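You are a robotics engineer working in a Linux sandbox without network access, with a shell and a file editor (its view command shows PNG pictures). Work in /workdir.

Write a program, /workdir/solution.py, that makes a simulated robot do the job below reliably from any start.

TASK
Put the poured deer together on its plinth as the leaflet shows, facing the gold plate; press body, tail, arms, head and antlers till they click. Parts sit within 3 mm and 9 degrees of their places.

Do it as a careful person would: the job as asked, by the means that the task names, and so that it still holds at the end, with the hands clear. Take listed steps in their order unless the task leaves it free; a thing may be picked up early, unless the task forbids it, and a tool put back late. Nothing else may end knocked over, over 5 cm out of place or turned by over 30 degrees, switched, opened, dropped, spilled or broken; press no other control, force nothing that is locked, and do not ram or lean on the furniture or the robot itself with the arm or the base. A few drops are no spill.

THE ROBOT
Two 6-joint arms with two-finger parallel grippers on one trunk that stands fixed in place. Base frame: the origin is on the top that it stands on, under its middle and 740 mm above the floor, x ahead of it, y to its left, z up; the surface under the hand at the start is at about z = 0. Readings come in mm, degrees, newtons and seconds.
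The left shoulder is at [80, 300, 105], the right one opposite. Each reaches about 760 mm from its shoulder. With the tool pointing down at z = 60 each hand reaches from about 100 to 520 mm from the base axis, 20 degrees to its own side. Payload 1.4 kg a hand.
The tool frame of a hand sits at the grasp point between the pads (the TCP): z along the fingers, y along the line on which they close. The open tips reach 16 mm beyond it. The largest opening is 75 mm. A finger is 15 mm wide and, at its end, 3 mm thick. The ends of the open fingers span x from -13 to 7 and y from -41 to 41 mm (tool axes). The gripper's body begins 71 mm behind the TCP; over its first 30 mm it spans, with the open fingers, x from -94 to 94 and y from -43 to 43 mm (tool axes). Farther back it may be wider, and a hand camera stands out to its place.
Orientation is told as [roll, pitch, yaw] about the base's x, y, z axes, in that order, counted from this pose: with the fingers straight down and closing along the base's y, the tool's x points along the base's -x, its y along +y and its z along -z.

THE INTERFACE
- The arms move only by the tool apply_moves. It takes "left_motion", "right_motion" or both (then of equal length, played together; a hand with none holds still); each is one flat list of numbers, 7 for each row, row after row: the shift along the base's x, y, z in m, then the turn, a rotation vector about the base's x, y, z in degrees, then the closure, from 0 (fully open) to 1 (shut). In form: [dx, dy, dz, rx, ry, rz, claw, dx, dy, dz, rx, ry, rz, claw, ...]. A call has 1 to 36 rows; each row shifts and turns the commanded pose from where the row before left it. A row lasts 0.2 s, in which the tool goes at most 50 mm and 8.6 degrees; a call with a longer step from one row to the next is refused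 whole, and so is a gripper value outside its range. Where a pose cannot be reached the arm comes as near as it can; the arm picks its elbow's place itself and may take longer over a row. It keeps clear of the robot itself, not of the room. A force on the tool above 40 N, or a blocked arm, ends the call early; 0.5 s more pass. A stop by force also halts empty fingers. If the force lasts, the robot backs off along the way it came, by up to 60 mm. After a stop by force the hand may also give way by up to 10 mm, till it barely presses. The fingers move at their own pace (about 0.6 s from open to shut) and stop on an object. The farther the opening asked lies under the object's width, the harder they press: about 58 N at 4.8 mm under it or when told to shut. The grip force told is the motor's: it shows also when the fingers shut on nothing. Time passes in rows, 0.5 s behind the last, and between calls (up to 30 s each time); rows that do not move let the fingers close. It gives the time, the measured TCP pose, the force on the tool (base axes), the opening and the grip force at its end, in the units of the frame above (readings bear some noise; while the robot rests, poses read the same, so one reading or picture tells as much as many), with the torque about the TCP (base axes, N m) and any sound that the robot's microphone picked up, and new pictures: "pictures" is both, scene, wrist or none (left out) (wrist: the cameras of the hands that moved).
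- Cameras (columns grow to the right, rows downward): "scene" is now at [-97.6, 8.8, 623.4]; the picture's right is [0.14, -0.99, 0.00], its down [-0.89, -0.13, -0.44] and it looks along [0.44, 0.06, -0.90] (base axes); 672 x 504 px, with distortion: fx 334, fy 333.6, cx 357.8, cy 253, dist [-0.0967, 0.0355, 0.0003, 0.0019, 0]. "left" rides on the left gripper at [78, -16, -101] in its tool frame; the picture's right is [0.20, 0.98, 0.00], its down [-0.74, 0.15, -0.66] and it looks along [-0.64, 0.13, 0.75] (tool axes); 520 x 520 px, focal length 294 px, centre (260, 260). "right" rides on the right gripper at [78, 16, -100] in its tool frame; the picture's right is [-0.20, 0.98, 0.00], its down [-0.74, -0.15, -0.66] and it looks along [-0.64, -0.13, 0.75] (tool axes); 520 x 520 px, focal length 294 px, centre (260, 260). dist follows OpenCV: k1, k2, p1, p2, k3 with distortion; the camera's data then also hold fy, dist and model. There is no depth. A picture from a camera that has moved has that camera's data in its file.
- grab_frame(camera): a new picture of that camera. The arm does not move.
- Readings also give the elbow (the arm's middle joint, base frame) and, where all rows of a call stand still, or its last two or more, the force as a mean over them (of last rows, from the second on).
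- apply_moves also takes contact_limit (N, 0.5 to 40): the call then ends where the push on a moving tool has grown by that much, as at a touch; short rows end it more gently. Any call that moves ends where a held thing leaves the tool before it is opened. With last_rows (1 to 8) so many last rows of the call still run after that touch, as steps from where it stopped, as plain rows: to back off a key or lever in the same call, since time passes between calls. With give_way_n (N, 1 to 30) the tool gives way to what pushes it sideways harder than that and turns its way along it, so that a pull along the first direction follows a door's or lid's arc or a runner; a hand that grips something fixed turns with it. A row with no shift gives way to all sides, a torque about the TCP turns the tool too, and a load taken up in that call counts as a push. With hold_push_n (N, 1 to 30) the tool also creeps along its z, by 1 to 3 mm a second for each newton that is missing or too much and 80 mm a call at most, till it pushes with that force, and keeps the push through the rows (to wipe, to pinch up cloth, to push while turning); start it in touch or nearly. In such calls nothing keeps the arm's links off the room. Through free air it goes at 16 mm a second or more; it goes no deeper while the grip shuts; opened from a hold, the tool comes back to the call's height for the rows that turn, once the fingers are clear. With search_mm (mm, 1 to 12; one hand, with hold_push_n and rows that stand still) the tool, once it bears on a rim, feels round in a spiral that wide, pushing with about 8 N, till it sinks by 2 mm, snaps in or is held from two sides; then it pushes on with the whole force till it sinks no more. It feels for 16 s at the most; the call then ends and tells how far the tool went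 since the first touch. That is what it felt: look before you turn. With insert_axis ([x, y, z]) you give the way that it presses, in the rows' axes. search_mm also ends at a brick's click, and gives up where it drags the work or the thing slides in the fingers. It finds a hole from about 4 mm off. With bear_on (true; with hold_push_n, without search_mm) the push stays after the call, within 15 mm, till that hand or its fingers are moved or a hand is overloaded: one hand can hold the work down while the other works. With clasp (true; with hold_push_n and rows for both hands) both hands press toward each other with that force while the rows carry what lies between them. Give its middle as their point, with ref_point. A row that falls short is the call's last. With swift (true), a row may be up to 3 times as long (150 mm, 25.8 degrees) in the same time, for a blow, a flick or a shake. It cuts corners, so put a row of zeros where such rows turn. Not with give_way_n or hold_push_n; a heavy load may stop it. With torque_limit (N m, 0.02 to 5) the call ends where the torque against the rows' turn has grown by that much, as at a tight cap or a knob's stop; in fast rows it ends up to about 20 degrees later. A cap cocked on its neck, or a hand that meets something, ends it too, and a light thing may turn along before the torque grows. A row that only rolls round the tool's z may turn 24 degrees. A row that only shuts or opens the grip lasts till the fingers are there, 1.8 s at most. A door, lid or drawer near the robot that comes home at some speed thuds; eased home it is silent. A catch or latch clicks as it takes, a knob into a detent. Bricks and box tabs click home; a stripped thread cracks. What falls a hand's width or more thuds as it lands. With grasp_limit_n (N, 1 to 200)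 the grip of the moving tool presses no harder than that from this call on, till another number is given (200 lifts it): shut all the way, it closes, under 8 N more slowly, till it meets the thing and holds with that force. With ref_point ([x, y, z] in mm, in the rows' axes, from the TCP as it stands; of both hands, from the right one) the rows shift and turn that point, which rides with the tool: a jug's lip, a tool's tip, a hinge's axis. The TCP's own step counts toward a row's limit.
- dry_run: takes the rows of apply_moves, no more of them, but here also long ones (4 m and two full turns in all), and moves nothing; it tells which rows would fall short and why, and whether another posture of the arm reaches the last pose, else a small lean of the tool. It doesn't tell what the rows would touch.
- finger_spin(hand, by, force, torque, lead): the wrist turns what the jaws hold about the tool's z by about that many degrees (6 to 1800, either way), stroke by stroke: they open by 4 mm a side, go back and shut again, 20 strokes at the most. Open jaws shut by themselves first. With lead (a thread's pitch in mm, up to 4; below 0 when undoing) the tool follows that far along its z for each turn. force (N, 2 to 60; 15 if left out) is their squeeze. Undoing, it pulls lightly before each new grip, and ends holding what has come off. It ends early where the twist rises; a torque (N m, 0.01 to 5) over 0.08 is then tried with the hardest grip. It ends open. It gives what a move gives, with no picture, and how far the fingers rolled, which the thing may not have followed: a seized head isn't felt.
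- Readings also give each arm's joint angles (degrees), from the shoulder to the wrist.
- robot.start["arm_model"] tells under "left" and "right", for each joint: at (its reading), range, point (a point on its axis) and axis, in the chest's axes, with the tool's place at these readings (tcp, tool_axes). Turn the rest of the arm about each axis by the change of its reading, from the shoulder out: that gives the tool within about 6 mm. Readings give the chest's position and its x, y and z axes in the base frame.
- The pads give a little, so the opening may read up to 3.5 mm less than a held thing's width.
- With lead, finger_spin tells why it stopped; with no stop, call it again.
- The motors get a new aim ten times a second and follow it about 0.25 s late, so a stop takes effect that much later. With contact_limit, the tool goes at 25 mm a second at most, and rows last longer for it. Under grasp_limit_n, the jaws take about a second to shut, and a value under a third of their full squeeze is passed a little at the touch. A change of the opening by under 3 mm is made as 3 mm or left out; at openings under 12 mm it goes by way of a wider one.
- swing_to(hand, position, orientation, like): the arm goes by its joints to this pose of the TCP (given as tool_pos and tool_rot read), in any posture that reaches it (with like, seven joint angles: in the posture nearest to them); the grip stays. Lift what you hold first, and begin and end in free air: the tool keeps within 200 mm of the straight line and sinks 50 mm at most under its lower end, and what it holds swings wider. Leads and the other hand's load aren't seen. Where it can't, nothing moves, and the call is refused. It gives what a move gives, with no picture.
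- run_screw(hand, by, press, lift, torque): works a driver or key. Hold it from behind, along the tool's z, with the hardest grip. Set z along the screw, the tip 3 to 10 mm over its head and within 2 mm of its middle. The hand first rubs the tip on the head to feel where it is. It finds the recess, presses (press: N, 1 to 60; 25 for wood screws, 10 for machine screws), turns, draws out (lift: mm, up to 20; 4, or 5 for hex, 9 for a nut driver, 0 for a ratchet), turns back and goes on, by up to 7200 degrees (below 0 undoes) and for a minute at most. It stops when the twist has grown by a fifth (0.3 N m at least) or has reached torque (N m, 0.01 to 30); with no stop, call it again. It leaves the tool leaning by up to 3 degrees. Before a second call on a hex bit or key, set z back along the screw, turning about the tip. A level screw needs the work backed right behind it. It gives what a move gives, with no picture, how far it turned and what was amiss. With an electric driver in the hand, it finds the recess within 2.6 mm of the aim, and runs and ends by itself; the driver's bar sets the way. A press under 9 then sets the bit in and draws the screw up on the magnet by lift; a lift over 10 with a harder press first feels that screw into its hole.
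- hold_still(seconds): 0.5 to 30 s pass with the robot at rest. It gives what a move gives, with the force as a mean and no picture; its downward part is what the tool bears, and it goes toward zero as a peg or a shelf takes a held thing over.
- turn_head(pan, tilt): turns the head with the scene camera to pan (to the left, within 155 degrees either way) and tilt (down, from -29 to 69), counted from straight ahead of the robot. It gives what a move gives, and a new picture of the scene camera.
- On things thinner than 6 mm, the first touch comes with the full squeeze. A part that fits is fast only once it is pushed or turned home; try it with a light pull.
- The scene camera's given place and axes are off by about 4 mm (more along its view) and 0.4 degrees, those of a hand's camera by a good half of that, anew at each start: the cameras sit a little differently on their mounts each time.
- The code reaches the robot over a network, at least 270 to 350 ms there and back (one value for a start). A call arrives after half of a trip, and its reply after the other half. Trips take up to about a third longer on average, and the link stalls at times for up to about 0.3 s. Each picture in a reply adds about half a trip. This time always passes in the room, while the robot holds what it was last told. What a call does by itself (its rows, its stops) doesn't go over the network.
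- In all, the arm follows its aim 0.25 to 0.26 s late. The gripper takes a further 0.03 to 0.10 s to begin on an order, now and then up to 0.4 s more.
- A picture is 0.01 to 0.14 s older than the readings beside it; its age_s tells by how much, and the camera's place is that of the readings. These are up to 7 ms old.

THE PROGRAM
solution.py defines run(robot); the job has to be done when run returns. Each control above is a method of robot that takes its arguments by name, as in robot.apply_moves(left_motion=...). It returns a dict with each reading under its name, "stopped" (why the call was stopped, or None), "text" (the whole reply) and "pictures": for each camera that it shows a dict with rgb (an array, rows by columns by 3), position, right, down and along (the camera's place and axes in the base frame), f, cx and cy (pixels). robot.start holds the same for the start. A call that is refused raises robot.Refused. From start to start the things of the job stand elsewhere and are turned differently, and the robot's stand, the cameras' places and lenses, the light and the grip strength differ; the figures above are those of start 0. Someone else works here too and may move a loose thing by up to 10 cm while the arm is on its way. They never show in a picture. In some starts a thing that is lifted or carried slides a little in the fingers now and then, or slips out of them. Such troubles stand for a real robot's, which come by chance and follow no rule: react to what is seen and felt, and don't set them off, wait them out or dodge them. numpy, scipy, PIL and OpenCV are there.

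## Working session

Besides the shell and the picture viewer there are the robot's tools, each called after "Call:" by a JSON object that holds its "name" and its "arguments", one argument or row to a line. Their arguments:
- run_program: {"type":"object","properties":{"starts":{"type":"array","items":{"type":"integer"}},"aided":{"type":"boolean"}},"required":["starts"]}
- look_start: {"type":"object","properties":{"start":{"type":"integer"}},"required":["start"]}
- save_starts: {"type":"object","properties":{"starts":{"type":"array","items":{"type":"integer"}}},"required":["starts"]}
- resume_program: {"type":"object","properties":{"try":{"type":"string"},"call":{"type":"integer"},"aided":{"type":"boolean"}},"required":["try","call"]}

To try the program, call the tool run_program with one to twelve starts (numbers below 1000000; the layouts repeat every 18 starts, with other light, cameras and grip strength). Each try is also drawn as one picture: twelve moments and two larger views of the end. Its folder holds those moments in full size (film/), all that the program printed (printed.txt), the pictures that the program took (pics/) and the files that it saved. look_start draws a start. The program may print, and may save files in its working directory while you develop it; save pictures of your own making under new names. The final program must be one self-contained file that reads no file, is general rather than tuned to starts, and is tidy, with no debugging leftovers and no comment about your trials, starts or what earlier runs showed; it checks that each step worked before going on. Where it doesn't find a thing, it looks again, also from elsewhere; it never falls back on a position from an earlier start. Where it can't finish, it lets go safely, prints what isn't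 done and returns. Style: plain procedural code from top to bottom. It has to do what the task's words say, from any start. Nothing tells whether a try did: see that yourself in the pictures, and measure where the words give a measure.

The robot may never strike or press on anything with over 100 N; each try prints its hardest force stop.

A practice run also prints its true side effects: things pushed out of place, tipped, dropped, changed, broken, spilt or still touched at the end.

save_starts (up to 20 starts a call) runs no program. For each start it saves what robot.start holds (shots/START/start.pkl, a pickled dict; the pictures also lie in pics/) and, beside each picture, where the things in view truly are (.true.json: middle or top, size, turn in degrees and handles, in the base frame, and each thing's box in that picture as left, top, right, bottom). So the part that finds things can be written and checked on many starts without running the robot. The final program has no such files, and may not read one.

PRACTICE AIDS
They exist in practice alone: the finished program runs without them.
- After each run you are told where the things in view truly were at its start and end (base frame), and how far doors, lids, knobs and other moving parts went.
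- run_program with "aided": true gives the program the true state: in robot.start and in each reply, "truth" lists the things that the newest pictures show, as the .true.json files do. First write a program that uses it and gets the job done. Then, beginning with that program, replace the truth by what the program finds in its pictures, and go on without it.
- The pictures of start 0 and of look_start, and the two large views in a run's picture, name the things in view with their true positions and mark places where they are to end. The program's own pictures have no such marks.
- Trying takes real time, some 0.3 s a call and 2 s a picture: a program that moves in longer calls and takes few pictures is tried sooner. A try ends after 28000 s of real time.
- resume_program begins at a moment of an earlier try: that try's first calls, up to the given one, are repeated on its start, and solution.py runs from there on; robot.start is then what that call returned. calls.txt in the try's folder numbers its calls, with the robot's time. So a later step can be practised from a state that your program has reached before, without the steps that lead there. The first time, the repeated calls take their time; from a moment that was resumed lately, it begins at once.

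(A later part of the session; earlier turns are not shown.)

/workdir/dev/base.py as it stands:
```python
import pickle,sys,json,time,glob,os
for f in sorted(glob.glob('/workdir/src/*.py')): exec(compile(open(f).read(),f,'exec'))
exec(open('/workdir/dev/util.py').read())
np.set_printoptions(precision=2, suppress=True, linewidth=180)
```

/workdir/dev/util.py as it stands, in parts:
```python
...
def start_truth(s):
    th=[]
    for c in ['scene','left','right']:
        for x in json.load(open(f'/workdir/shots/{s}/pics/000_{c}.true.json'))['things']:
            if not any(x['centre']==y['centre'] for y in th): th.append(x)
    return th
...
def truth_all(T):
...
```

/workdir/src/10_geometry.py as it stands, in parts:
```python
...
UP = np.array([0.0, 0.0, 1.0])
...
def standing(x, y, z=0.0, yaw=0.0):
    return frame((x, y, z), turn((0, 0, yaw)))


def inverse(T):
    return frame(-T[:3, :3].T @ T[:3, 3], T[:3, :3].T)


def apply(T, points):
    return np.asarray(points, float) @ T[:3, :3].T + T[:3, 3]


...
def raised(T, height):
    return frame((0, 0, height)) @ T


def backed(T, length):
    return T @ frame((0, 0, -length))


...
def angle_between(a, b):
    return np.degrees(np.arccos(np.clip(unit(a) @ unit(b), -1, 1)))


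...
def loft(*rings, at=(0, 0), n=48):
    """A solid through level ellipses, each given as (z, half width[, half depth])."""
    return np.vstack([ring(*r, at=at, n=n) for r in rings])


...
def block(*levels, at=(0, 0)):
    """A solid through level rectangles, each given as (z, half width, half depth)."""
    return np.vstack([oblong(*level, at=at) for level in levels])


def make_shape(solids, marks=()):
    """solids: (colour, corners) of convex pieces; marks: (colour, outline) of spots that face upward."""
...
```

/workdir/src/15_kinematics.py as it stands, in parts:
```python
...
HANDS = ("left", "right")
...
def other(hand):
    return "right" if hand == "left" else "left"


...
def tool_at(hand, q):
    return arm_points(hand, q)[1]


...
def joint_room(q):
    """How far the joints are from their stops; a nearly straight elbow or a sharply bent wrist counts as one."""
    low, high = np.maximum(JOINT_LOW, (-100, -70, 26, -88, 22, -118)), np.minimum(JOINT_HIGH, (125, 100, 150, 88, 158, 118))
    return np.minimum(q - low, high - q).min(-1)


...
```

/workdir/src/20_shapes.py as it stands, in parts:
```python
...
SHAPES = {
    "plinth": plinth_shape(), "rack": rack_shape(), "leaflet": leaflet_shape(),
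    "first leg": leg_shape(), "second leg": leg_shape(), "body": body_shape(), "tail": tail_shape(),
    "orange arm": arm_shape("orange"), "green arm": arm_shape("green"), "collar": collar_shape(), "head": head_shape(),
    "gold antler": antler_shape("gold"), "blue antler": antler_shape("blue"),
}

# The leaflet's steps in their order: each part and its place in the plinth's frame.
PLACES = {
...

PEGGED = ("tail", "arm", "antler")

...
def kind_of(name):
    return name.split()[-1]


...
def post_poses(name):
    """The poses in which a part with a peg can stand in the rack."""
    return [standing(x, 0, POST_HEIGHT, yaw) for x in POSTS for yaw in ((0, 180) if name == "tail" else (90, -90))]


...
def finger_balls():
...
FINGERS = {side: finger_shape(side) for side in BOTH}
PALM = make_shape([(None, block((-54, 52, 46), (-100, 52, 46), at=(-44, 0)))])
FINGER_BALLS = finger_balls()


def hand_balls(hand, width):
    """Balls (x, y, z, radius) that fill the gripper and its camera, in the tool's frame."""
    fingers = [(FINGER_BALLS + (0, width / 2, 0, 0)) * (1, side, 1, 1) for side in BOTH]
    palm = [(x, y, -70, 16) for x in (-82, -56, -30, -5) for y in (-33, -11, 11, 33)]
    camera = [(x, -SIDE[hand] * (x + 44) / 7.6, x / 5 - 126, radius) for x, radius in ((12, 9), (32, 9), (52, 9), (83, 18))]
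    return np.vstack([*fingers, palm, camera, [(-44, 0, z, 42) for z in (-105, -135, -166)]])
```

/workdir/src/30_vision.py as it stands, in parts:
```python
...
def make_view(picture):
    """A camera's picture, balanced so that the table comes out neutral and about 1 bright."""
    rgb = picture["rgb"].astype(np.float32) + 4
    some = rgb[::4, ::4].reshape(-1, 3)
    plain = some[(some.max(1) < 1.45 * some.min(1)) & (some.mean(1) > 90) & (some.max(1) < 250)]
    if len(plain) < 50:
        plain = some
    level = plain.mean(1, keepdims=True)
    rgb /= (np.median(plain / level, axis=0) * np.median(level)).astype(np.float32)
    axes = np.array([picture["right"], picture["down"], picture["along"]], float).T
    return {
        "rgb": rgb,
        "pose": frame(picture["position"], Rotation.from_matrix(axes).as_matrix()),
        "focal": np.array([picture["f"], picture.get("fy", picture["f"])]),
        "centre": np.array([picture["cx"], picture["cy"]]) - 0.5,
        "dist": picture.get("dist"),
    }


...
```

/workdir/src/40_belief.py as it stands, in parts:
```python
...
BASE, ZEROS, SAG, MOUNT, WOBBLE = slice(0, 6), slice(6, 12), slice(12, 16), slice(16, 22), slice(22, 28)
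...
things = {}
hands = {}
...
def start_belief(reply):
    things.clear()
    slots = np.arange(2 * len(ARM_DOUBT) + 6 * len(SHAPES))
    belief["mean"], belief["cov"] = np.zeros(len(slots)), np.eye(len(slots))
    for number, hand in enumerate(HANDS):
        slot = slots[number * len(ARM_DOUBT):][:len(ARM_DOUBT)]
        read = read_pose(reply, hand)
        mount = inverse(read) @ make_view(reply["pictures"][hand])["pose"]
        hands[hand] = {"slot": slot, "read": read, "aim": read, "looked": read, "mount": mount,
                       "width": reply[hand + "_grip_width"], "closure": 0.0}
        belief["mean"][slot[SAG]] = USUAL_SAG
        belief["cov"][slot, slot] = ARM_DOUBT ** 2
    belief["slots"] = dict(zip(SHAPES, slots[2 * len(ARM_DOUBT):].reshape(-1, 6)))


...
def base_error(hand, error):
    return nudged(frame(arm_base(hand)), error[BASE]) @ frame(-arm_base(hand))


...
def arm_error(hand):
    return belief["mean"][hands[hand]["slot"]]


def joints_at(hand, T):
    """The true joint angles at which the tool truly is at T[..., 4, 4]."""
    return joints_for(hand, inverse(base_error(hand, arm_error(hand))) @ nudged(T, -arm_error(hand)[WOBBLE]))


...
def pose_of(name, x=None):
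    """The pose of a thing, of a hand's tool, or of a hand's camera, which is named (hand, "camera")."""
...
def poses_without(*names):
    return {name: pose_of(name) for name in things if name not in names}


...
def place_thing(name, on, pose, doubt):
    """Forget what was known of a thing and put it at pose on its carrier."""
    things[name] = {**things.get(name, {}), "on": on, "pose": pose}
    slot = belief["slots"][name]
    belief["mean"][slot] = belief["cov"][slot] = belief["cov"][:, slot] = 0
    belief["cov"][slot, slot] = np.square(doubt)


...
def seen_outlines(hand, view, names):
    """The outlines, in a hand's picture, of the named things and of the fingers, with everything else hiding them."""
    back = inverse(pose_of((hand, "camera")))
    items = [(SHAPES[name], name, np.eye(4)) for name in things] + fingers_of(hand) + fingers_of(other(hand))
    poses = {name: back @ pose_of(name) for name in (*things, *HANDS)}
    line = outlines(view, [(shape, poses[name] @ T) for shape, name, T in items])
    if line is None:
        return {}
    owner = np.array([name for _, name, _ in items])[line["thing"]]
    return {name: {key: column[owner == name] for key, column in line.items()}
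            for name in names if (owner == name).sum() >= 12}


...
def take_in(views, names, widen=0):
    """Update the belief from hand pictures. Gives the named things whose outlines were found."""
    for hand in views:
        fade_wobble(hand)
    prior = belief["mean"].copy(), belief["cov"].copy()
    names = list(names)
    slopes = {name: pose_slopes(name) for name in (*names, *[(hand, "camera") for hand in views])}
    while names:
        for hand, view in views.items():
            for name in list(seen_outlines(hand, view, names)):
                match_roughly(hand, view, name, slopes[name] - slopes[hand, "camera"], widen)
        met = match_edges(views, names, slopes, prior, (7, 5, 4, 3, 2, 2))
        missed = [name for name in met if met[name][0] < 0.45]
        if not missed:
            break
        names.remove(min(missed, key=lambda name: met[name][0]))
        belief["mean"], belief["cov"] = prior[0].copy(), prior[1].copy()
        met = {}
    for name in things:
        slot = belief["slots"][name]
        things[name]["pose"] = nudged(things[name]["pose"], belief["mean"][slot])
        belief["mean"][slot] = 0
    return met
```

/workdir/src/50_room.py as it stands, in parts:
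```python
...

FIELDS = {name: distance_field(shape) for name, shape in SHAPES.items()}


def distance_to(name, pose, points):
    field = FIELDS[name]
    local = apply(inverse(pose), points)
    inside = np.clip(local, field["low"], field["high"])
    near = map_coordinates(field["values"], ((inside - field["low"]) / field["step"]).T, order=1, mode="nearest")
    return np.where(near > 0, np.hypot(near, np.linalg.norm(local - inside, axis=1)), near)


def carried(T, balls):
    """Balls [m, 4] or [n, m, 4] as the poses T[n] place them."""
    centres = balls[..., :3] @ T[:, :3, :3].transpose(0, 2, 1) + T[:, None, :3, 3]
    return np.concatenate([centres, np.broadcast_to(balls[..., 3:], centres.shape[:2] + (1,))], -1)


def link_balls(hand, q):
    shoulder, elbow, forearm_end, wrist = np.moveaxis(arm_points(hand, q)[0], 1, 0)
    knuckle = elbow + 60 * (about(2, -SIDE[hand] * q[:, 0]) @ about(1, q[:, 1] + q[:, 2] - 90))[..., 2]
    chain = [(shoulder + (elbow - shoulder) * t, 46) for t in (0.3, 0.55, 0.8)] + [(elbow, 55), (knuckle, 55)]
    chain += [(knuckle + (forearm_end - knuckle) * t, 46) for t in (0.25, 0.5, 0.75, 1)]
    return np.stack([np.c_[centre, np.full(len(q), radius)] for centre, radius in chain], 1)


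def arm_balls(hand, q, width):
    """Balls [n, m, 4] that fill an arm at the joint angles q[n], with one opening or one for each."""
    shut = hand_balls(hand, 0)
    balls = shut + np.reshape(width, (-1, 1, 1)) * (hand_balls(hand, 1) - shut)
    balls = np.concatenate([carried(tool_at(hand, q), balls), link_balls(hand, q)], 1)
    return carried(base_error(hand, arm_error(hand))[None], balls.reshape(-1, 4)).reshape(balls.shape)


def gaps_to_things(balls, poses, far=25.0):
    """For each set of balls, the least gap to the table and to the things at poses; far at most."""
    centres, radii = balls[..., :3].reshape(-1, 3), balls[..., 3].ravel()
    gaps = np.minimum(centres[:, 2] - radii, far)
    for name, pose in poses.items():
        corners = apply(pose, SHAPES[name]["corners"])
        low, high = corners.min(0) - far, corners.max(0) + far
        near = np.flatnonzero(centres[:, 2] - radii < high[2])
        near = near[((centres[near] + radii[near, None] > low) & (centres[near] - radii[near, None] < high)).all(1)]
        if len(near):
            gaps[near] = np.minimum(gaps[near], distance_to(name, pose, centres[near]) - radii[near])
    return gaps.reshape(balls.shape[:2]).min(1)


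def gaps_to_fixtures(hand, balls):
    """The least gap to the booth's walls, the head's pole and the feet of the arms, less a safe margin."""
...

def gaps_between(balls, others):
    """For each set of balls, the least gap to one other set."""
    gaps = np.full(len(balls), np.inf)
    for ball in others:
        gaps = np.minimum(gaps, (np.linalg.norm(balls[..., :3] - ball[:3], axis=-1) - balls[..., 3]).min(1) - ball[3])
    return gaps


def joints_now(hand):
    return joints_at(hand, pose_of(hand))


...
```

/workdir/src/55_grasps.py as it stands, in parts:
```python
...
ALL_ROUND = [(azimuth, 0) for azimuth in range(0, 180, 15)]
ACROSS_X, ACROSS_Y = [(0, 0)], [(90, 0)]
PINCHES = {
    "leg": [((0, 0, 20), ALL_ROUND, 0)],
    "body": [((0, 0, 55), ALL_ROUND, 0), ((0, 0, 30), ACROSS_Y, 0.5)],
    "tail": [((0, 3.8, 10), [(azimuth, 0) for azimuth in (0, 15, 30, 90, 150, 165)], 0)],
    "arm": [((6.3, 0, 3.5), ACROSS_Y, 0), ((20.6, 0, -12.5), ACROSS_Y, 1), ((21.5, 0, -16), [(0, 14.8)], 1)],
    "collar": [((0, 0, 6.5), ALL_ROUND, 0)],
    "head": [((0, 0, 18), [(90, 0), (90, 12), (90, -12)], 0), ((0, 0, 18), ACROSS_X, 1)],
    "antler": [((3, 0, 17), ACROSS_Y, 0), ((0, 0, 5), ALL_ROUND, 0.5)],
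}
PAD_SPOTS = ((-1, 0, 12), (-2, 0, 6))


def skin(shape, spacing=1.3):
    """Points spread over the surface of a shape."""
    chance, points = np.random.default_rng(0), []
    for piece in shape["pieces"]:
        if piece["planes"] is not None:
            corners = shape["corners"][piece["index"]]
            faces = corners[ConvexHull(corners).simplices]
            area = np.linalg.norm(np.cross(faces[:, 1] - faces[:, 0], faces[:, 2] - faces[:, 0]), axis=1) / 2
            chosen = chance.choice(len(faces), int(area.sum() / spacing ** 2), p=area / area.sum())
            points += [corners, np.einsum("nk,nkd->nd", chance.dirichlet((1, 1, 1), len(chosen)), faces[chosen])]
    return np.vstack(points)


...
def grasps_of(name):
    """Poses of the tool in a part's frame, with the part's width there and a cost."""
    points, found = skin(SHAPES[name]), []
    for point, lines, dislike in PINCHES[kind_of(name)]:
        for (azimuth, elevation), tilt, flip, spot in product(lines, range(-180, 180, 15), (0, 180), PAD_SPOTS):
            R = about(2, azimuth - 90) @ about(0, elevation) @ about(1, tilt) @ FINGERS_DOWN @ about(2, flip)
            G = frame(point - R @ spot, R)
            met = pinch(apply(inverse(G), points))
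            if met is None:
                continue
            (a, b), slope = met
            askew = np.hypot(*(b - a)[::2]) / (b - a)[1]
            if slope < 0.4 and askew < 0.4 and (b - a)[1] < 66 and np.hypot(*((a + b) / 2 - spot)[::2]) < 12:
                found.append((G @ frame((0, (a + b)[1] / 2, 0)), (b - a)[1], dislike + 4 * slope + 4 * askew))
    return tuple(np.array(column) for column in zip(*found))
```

```bash
cd /workdir && python - <<'E'
s=open('src/30_vision.py').read()
s=s.replace('''    axes = np.array([picture["right"]''','''    broad = cv2.medianBlur(np.clip(rgb[::8, ::8].mean(2) * 128, 0, 255).astype(np.uint8), 15)
    broad = cv2.GaussianBlur(np.maximum(broad / np.float32(128), 1), (0, 0), 3)
    rgb /= cv2.resize(broad, rgb.shape[1::-1])[..., None]
    axes = np.array([picture["right"]''')
open('src/30_vision.py','w').write(s)

s=open('src/20_shapes.py').read()
a=s.index("# The leaflet's steps"); b=s.index('PEGGED =')
s=s[:a]+'''# The leaflet's steps in their order: each part, what takes it, and its place on that.
PLACES = {
    "first leg": ("plinth", standing(-17, 0, 13.6)),
    "second leg": ("plinth", standing(17, 0, 13.6)),
    "body": ("plinth", standing(0, 0, 49.6)),
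    "tail": ("body", standing(0, 30, 15.85)),
    "orange arm": ("body", standing(24, 0, 49)),
    "green arm": ("body", standing(-24, 0, 49, 180)),
    "collar": ("body", standing(0, 0, 49)),
    "head": ("body", standing(0, 0, 61)),
    "gold antler": ("head", standing(13, 0, 46)),
    "blue antler": ("head", standing(-13, 0, 46, 180)),
}

# How far above its place each kind of part first meets what takes it.
MOUTH = {"leg": 50.4, "body": 14.4, "tail": 9, "arm": 9, "collar": 24, "head": 12, "antler": 9}
'''+s[b:]
s=s.replace('''FINGER_BALLS = finger_balls()
''','''FINGER_BALLS = finger_balls()
WRIST = make_shape([(None, block((-58, 54, 48), (-86, 54, 48), at=(-44, 0))), (None, loft((-86, 48), (-215, 48), at=(-44, 0), n=12)),
                    (None, block((-88, 55, 36), (-135, 55, 36), at=(50, 0)))])
''')
open('src/20_shapes.py','w').write(s)

s=open('src/40_belief.py').read()
s=s.replace('''    owner = np.array([name for _, name, _ in items])[line["thing"]]
''','''    owner = np.array([name for _, name, _ in items])[line["thing"]]
    owner[(owner == hand) & (apply(inverse(poses[hand]), line["point"])[:, 2] < -40)] = ""
''')
s=s.replace('''"read": read, "aim": read, "looked"''','''"read": read, "looked"''')
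s=s.replace('''            for name in list(seen_outlines(hand, view, names)):
''','''            lines = seen_outlines(hand, view, names)
            for name in sorted(lines, key=lambda name: -len(lines[name]["pixel"])):
''')
open('src/40_belief.py','w').write(s)

s=open('src/50_room.py').read()
s=s.replace('for name, shape in SHAPES.items()}','for name, shape in {**SHAPES, "finger": FINGERS[1], "wrist": WRIST}.items()}')
s=s.replace('''def distance_to(name, pose, points):
    field = FIELDS[name]
    local = apply(inverse(pose), points)
''','''def distance_to(name, local):
    """How far points [n, 3] in a shape's own frame are from it."""
    field = FIELDS[name]
''').replace('distance_to(name, pose, centres[near])','distance_to(name, apply(inverse(pose), centres[near]))')
a=s.index('def gaps_between'); b=s.index('def joints_now')
s=s[:a]+'''def gaps_to_hand(balls, width):
    """For each set of balls, given in a tool's frame, the least gap to that hand."""
    x, y, z, radius = np.moveaxis(balls, -1, 0)
    beside = np.stack([x, np.abs(y) - np.reshape(width, (-1, 1)) / 2, z], -1)
    gaps = np.minimum(distance_to("finger", beside.reshape(-1, 3)), distance_to("wrist", balls[..., :3].reshape(-1, 3)) - 6)
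    return (gaps.reshape(x.shape) - radius).min(1)


def gaps_to_arm(balls, hand, q, width):
    """For each set of balls, the least gap to an arm at the joint angles q[n] or q[1]."""
    T = base_error(hand, arm_error(hand)) @ tool_at(hand, q)
    gaps = gaps_to_hand(carried(np.linalg.inv(T), balls), width)
    for link in np.moveaxis(link_balls(hand, q), 1, 0):
        off = np.linalg.norm(balls[..., :3] - link[:, None, :3], axis=-1) - balls[..., 3] - link[:, 3:]
        gaps = np.minimum(gaps, off.min(1) - 12)
    return gaps


def padded(balls):
    """The balls with a margin that grows with their size."""
    return np.concatenate([balls[..., :3], balls[..., 3:] + 0.25 * np.minimum(balls[..., 3:], 20)], -1)


'''+s[b:]
s+='''

def held_by(hand):
    return next((name for name in things if things[name]["on"] == hand), None)


def free_gaps(hand, q, width):
    """At each of the joint angles q[n], the least gap between the arm with its load and all else, as things stand."""
    balls, load = padded(arm_balls(hand, q, width)), held_by(hand)
    if load:
        points = apply(things[load]["pose"], skin(load)[::max(len(skin(load)) // 150, 1)])
        T = base_error(hand, arm_error(hand)) @ tool_at(hand, q)
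        balls = np.concatenate([balls, carried(T, np.c_[points, np.full(len(points), 0.5)])], 1)
    return np.minimum.reduce([gaps_to_things(balls, poses_without(load)), gaps_to_fixtures(hand, balls),
                              gaps_to_arm(balls, other(hand), joints_now(other(hand))[None], hands[other(hand)]["width"])])
'''
open('src/50_room.py','w').write(s)

s=open('src/55_grasps.py').read()
s=s.replace('''def skin(shape, spacing=1.3):
    """Points spread over the surface of a shape."""
    chance, points = np.random.default_rng(0), []''','''@cache
def skin(name, spacing=1.3):
    """Points spread over the surface of a thing."""
    shape, chance, points = SHAPES[name], np.random.default_rng(0), []''').replace('skin(SHAPES[name])','skin(name)')
a=s.index('PINCHES = {'); b=s.index('PAD_SPOTS')
s=s[:a]+'''PINCHES = {
    "leg": [((0, 0, 20), ALL_ROUND, 0)],
    "body": [((0, 0, 55), ALL_ROUND, 0), ((0, 0, 30), ACROSS_Y, 0.5)],
    "tail": [((0, 3.8, 11), ALL_ROUND, 0), ((0, 3.8, 11), [(0, 20), (0, -20)], 0.5)],
    "arm": [((6.3, 0, 5.5), ACROSS_Y, 0), ((20.6, 0, -12.5), ACROSS_Y, 1), ((21.8, 0, -17), [(0, 14.8), (30, 13), (-30, 13)], 1)],
    "collar": [((0, 0, 7), ALL_ROUND, 0)],
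    "head": [((0, 0, 18), [(90, 0), (90, 12), (90, -12)], 0), ((0, 0, 18), ACROSS_X, 1)],
    "antler": [((3, 0, 17), ACROSS_Y, 0), ((0, 0, 6), ALL_ROUND, 0.5), ((6, 0, 31), ACROSS_Y, 1)],
}
'''+s[b:]
open('src/55_grasps.py','w').write(s)
E
cat > src/60_plans.py <<'E'
# ---------------------------------------------------------------- choosing how to bring a part

BACK_OFF, FINGER_GAP, LIFT = 28, 3.5, 15
TOLLS = {None: 5.0, "rack": 8.0, "hand": 6.0}


def room_at(hand, q):
    return joint_room(q - arm_error(hand)[ZEROS])


def tightness(room, gap):
    """The cost of working with so many degrees to the joints' stops and so many mm to other things."""
    return np.where((room > 3) & (gap > 0.5), np.maximum(12 - room, 0) ** 2 / 40 + np.maximum(4 - gap, 0) ** 2 / 5, np.inf)


def stance_costs(hand, name, poses, grasps, widths, lift, wanted=True):
    """What it costs to take or leave a part at each of the poses with each wanted grasp; inf where that can't be done."""
    costs = np.full((len(poses), len(grasps)), np.inf)
    T = np.array(poses)[:, None] @ grasps[None]
    k, g = np.nonzero((T[..., 2, 2] < 0.1) & wanted)
    T = T[k, g]
    q = np.stack([joints_at(hand, S) for S in (T, raised(T, lift), backed(T, BACK_OFF / 2), backed(T, BACK_OFF))], 1)
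    room, gap, around = room_at(hand, q).min(1), np.full(len(T), 25.0), poses_without(name)
    for station in range(4):
        left = np.flatnonzero(np.isfinite(tightness(room, gap)))
        for some in (left[i:i + 2000] for i in range(0, len(left), 2000)):
            balls = padded(arm_balls(hand, q[some, station], widths[g[some]] + 2 * FINGER_GAP * (station != 1)))
            gap[some] = np.minimum.reduce([gap[some], gaps_to_things(balls, around, 8), gaps_to_fixtures(hand, balls)])
    costs[k, g] = tightness(room, gap) + (np.degrees(np.arccos(np.clip(-T[:, 2, 2], -1, 1))) / 45) ** 2
    return costs


def final_poses(name):
    """The poses on its host in which a part may be let go, and what speaks against each."""
    pose = PLACES[name][1]
    if kind_of(name) == "leg":
        return [pose @ standing(0, 0, 0, yaw) for yaw in range(0, 360, 15)], np.zeros(24)
    return [pose, raised(pose, 3)], np.array([0, 2.5])


def free_spots(name):
    """Clear spots on the table: one between the arms and one before each."""
    grid = np.array(list(product(range(150, 440, 15), range(-390, 400, 15), [20])), float)
    gaps = np.min([distance_to(thing, apply(inverse(pose), grid)) for thing, pose in poses_without(name).items()], axis=0)
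    gaps = np.minimum(gaps, np.hypot(grid[:, 0] - 60, np.abs(grid[:, 1]) - 300) - 70)
    needed = np.abs(SHAPES[name]["corners"][:, :2]).max() + 15
    spots = [np.argmax(np.minimum(gaps, needed + 50) - 0.25 * np.linalg.norm(grid[:, :2] - wish, axis=1))
             for wish in ((240, 0), (300, 200), (300, -200))]
    return [grid[i, :2] for i in dict.fromkeys(spots) if gaps[i] > needed]


def waiting_poses(name):
    """Where a part can be put down for a new grasp: pairs of a carrier and a pose on it."""
    if kind_of(name) not in PEGGED:
        return [(None, standing(*spot, 0, yaw)) for spot in free_spots(name) for yaw in range(0, 360, 20)]
    taken = [things[part]["pose"][0, 3] for part in things if things[part]["on"] == "rack" and part != name]
    return [("rack", pose) for pose in post_poses(name) if all(abs(pose[0, 3] - x) > 20 for x in taken)]


def passing_costs(giver, grasps, widths, giving, taking):
    """What it costs to pass a part from each of the grasps giving to each of the grasps taking, as far as the hands go."""
    costs = np.full((len(giving), len(taking)), np.inf)
    between = np.linalg.inv(grasps[giving])[:, None] @ grasps[taking][None]
    a, b = np.nonzero(between[..., 2, 2] < 0.5)
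    shut = padded(hand_balls(other(giver), 0))
    spread = hand_balls(other(giver), 1) - hand_balls(other(giver), 0)
    gap = np.full(len(a), 25.0)
    for giver_back, taker_back in ((0, 0), (0, 14), (14, 0)):
        left = np.flatnonzero(gap > 1.5)
        for some in (left[i:i + 2000] for i in range(0, len(left), 2000)):
            T = raised(backed(between[a[some], b[some]], taker_back), giver_back)
            balls = shut + (widths[taking[b[some]], None, None] + 2 * FINGER_GAP * (giver_back == 0)) * spread
            gap[some] = np.minimum(gap[some], gaps_to_hand(carried(T, balls), widths[giving[a[some]]] + 2 * FINGER_GAP * (giver_back > 0)))
    costs[a, b] = tightness(90, gap - 1)
    return costs


@cache
def meeting_candidates():
    chance, T = np.random.default_rng(0), np.tile(np.eye(4), (20000, 1, 1))
    T[:, :3, :3] = Rotation.random(len(T), random_state=chance).as_matrix()
    T[:, :3, 3] = chance.uniform((170, -200, 70), (480, 200, 300), (len(T), 3))
    return T


def meeting_pose(name, giver, holds, widths):
    """A pose of the part at which both hands can work freely; holds and widths are the giver's, then the taker's."""
    poses, room = meeting_candidates(), np.full(len(meeting_candidates()), 25.0)
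    pair = list(zip((giver, other(giver)), holds, widths))
    for (hand, grasp, _), back in product(pair, (0, 45)):
        room = np.minimum(room, room_at(hand, joints_at(hand, backed(poses @ grasp, back))))
        poses, room = poses[room > 6], room[room > 6]
    poses, room = poses[:600], room[:600]
    if not len(poses):
        return None
    gap, around = np.full(len(poses), 30.0), poses_without(name)
    for (hand, grasp, width), (partner, its_grasp, its_width) in (pair, pair[::-1]):
        for back in (0, 45):
            balls = padded(arm_balls(hand, joints_at(hand, backed(poses @ grasp, back)), width + 2 * FINGER_GAP))
            apart = gaps_to_arm(balls[:, -12:], partner, joints_at(partner, poses @ its_grasp), its_width)
            gap = np.minimum.reduce([gap, gaps_to_things(balls, around, 30), gaps_to_fixtures(hand, balls), apart + 10])
    over = np.min([np.linalg.norm(poses[:, :2, 3] - pose[:2, 3], axis=1) for pose in around.values()], axis=0)
    costs = np.where(gap > 12, -room / 8 - gap / 12 + poses[:, 2, 3] / 120 - np.minimum(over, 90) / 90, np.inf)
    return poses[costs.argmin()] if np.isfinite(costs.min()) else None


def cheapest(costs, count):
    order = np.argsort(costs)[:count]
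    return order[np.isfinite(costs[order])]


def plan_carry(name, shunned):
    """The cheapest way to bring a part to its place. Gives its first carry: hand, grasp, and where the part goes next."""
    grasps, widths, dislike = grasps_of(name)
    holder, host = things[name]["on"], PLACES[name][0]
    if holder in HANDS:
        grasps = np.concatenate([grasps, [inverse(things[name]["pose"])]])
        widths, dislike = np.r_[widths, things[name]["width"]], np.r_[dislike, np.inf]
        start = {hand: np.r_[np.full(len(dislike) - 1, np.inf), 0 if hand == holder else np.inf] for hand in HANDS}
    else:
        start = {hand: stance_costs(hand, name, [pose_of(name)], grasps, widths, LIFT)[0] + dislike for hand in HANDS}
    for hand, grasp in shunned:
        alike = np.abs(grasps - grasp)[:, :3, :3].max((1, 2)) < 0.3
        start[hand] = start[hand] + 3 * alike

    # For each hand and grasp: what the rest of the way costs, and what comes next on it.
    to_go = {hand: np.full(len(grasps), np.inf) for hand in HANDS}
    onward = {hand: [None] * len(grasps) for hand in HANDS}

    def offer(hand, numbers, costs, moves):
        if costs.size:
            for number, cost, move in zip(numbers, costs.min(1), costs.argmin(1)):
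                if cost < to_go[hand][number]:
                    to_go[hand][number], onward[hand][number] = cost, moves[move]

    def best_cost():
        return min((start[hand] + to_go[hand]).min() for hand in HANDS)

    every = np.arange(len(grasps))
    finals, early = final_poses(name)
    for hand in HANDS:
        costs = stance_costs(hand, name, [pose_of(host) @ pose for pose in finals], grasps, widths, MOUTH[kind_of(name)] + 6)
        offer(hand, every, costs.T + early, [{"to": host, "pose": pose} for pose in finals])
    stops, stance = waiting_poses(name), {}
    for depth in range(3):
        if best_cost() < min(TOLLS.values()) * (depth + 1) + 1.5:
            break
        ahead = {hand: to_go[hand] + dislike for hand in HANDS}
        for hand in HANDS:
            if depth < 2:
                wanted = np.isfinite(start[hand]) | np.isfinite(ahead[hand]) | (depth > 0)
                stance[hand] = stance_costs(hand, name, [pose_of(on) @ pose for on, pose in stops], grasps, widths, LIFT, wanted)
        after = np.min([(stance[hand] + ahead[hand]).min(1) for hand in HANDS], axis=0) + [TOLLS[on] for on, _ in stops]
        for hand in HANDS:
            offer(hand, every, stance[hand].T + after, [{"to": on, "pose": pose} for on, pose in stops])
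            giving, taking = cheapest(start[hand], 80), cheapest(ahead[other(hand)], 40 if depth == 0 else 400)
            if depth == 0 and kind_of(name) in PEGGED:
                giving = np.union1d(giving, cheapest(dislike, 1200))
            costs = passing_costs(hand, grasps, widths, giving, taking) + ahead[other(hand)][taking] + TOLLS["hand"]
            offer(hand, giving, costs, [{"to": other(hand), "hold": grasps[g], "span": widths[g]} for g in taking])

    for _ in range(30):
        if not np.isfinite(best_cost()):
            break
        hand = min(HANDS, key=lambda hand: (start[hand] + to_go[hand]).min())
        number = np.argmin(start[hand] + to_go[hand])
        plan = {"hand": hand, "grasp": grasps[number], "width": widths[number], "cost": best_cost(), **onward[hand][number]}
        if plan["to"] in HANDS:
            plan["pose"] = meeting_pose(name, hand, (plan["grasp"], plan["hold"]), (plan["width"], plan["span"]))
        if plan["pose"] is not None:
            return plan
        start[hand][number] = np.inf
    return None
E
cat > dev/stats.py <<'E'
exec(open('/workdir/dev/base.py').read())
for s in map(int,sys.argv[1:]):
    st=pickle.load(open(f'shots/{s}/start.pkl','rb')); start_belief(st)
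    for n,(on,T) in truth_all(start_truth(s)).items(): place_thing(n,on,T,np.ones(6))
    line=[]; t0=time.time()
    for name in PLACES:
        if name not in things: place_thing(name,*PLACES[name],np.ones(6)); continue
        txt=''
        for k in range(5):
            p=plan_carry(name,[])
            if p is None: txt+=' FAIL'; break
            ti=lambda P:int(angle_between((P@p['grasp'])[:3,2],-UP))
            if k==0: txt+=f"({p['cost']:.0f})"
            txt+=f" {p['hand'][0].upper()}"+(f"{ti(pose_of(name))}" if things[name]['on'] not in HANDS else '')
            if p['to'] in HANDS:
                place_thing(name,p['to'],inverse(p['hold']),np.ones(6)); things[name]['width']=p['span']; txt+='>'; continue
            done=p['to']==PLACES[name][0]
            txt+=f">{'' if done else (p['to'] or 'table')[0]}{ti(pose_of(p['to'])@p['pose'])}"+('^' if done and p['pose'][2,3]>PLACES[name][1][2,3]+1 else '')
            place_thing(name,p['to'],p['pose'],np.ones(6))
            if done: break
        place_thing(name,*PLACES[name],np.ones(6)); line.append(''.join(w[:2] for w in name.split())+txt)
    print(s,'|'.join(line[2:]),int(time.time()-t0),flush=True)
E
export OMP_NUM_THREADS=1 OPENBLAS_NUM_THREADS=1; (python dev/stats.py 0 1 2 3 4 5 6 7 8 > /tmp/a.txt 2>&1 &  python dev/stats.py 9 10 11 12 13 14 15 16 17 > /tmp/b.txt 2>&1; wait); cat /tmp/a.txt /tmp/b.txt
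```

```text
0 bo(0) L0>0|ta(0) R0>0|orar(11) R16> L>29|grar(10) R14> L>14|co(3) R14>14|he(5) L0>t0 L11>11|goan(2) R29>29|blan(2) L45>45 10
1 bo(2) L14>14|ta(10) R14>r14 L29>29|orar FAIL|grar(9) R6> L>29|co(2) L0>0|he(2) L19>19|goan(15) L59> R>75^|blan(10) R14>r14 L29>29 10
2 bo(3) L0>0|ta(9) R0>r0 R29>29|orar(11) R16> L>14|grar(11) R14> L>29|co(8) R0>t0 L0>0|he(2) L19>19|goan FAIL|blan FAIL 9
3 bo(1) L14>14|ta(2) R14>14|orar(11) R16> L>14|grar FAIL|co(2) L0>0|he(1) L14>14|goan(14) R45> L>45^|blan(28) R0>r0 R45> L>59^ 7
4 bo(1) L0>0|ta(1) R0>0|orar(11) R12> L>14|grar(10) L6> R>29|co(2) L0>0|he(2) R19>19|goan(1) R29>29|blan(16) R14>r14 R29>29 9
5 bo(0) L14>14|ta(3) R19>19|orar(11) R16> L>14|grar(9) R6> L>29|co(9) L14>t14 L0>0|he(0) L14>14|goan(1) R29>29|blan(16) R14>r14 R45>45 10
6 bo(1) L14>14|ta(2) R14>14|orar(10) L16> R>29|grar(9) R6> L>29|co(2) R0>0|he(1) L14>14|goan(1) R29>29|blan(10) R14>r14 L29>29 8
7 bo(1) L0>0|ta(3) L24>24|orar(11) R12> L>29|grar(9) R14> L>29|co(8) R0>t0 L0>0|he(2) L0>0|goan(14) R14>r14 L29>29|blan(11) R0>r0 L29>29 8
8 ta(1) L0>0|orar FAIL|grar(14) L17> R>44^|co(3) L14>14|he(0) L14>14|goan(1) L29>29|blan(13) R0>r0 L29>29 5
9 bo(1) R14>14|ta(1) R0>0|orar(13) R17> L>59|grar(11) L14> R>29|co(5) R29>29|he(1) R19>19|goan(1) R29>29|blan(15) R14>r14 R29>29 9
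10 bo(1) L0>0|ta(9) R0>r0 R29>30|orar(10) R16> L>30|grar(10) R14> L>30|co(2) L0>0|he(0) L14>14|goan FAIL|blan(24) R29>r29 L29>30^ 10
11 bo(1) L0>0|ta(2) L14>14|orar(11) L16> R>29|grar(11) L14> R>45|co(8) R0>t0 L0>0|he(1) L19>19|goan FAIL|blan(17) L45> R>90^ 6
12 bo(0) L14>14|ta(0) R0>0|orar(11) L16> R>14|grar(9) R6> L>29|co(9) R14>t14 R0>0|he(3) L14>14|goan(1) R29>29|blan(10) R0>r0 L45>45 9
13 bo(0) L14>14|ta(3) R24>24|orar(11) R17> L>29|grar(11) R14> L>29|co(3) L14>14|he(0) L11>11|goan(2) L29>29|blan(13) R0>r0 L29>29 8
14 bo(0) L14>14|ta(9) R0>r0 R29>29|orar(10) R12> L>29|grar(11) R14> L>29|co(3) L14>14|he(5) L0>t0 L14>14|goan(3) R45>45|blan(18) R45> FAIL 11
15 bo(1) L29>29|ta(9) R0>r0 R29>29|orar FAIL|co(5) R29>29|he(1) R14>14|goan(17) R44> L> R>29|blan(2) R29>29 12
16 bo(1) L14>14|ta(7) R24>24^|orar(11) L17> R>29|grar(9) R6> L>29|co(3) L14>14|he(1) L14>14|goan(3) R45>45|blan(10) R0>r0 L29>29 7
17 bo(0) L14>14|ta(11) R0>r0 L14>14|orar(11) R16> L>29|grar(9) R6> L>29|co(3) L14>14|he(6) L14>t14 L19>19|goan(15) R14>r14 L29>29|blan(3) L45>45 8
```

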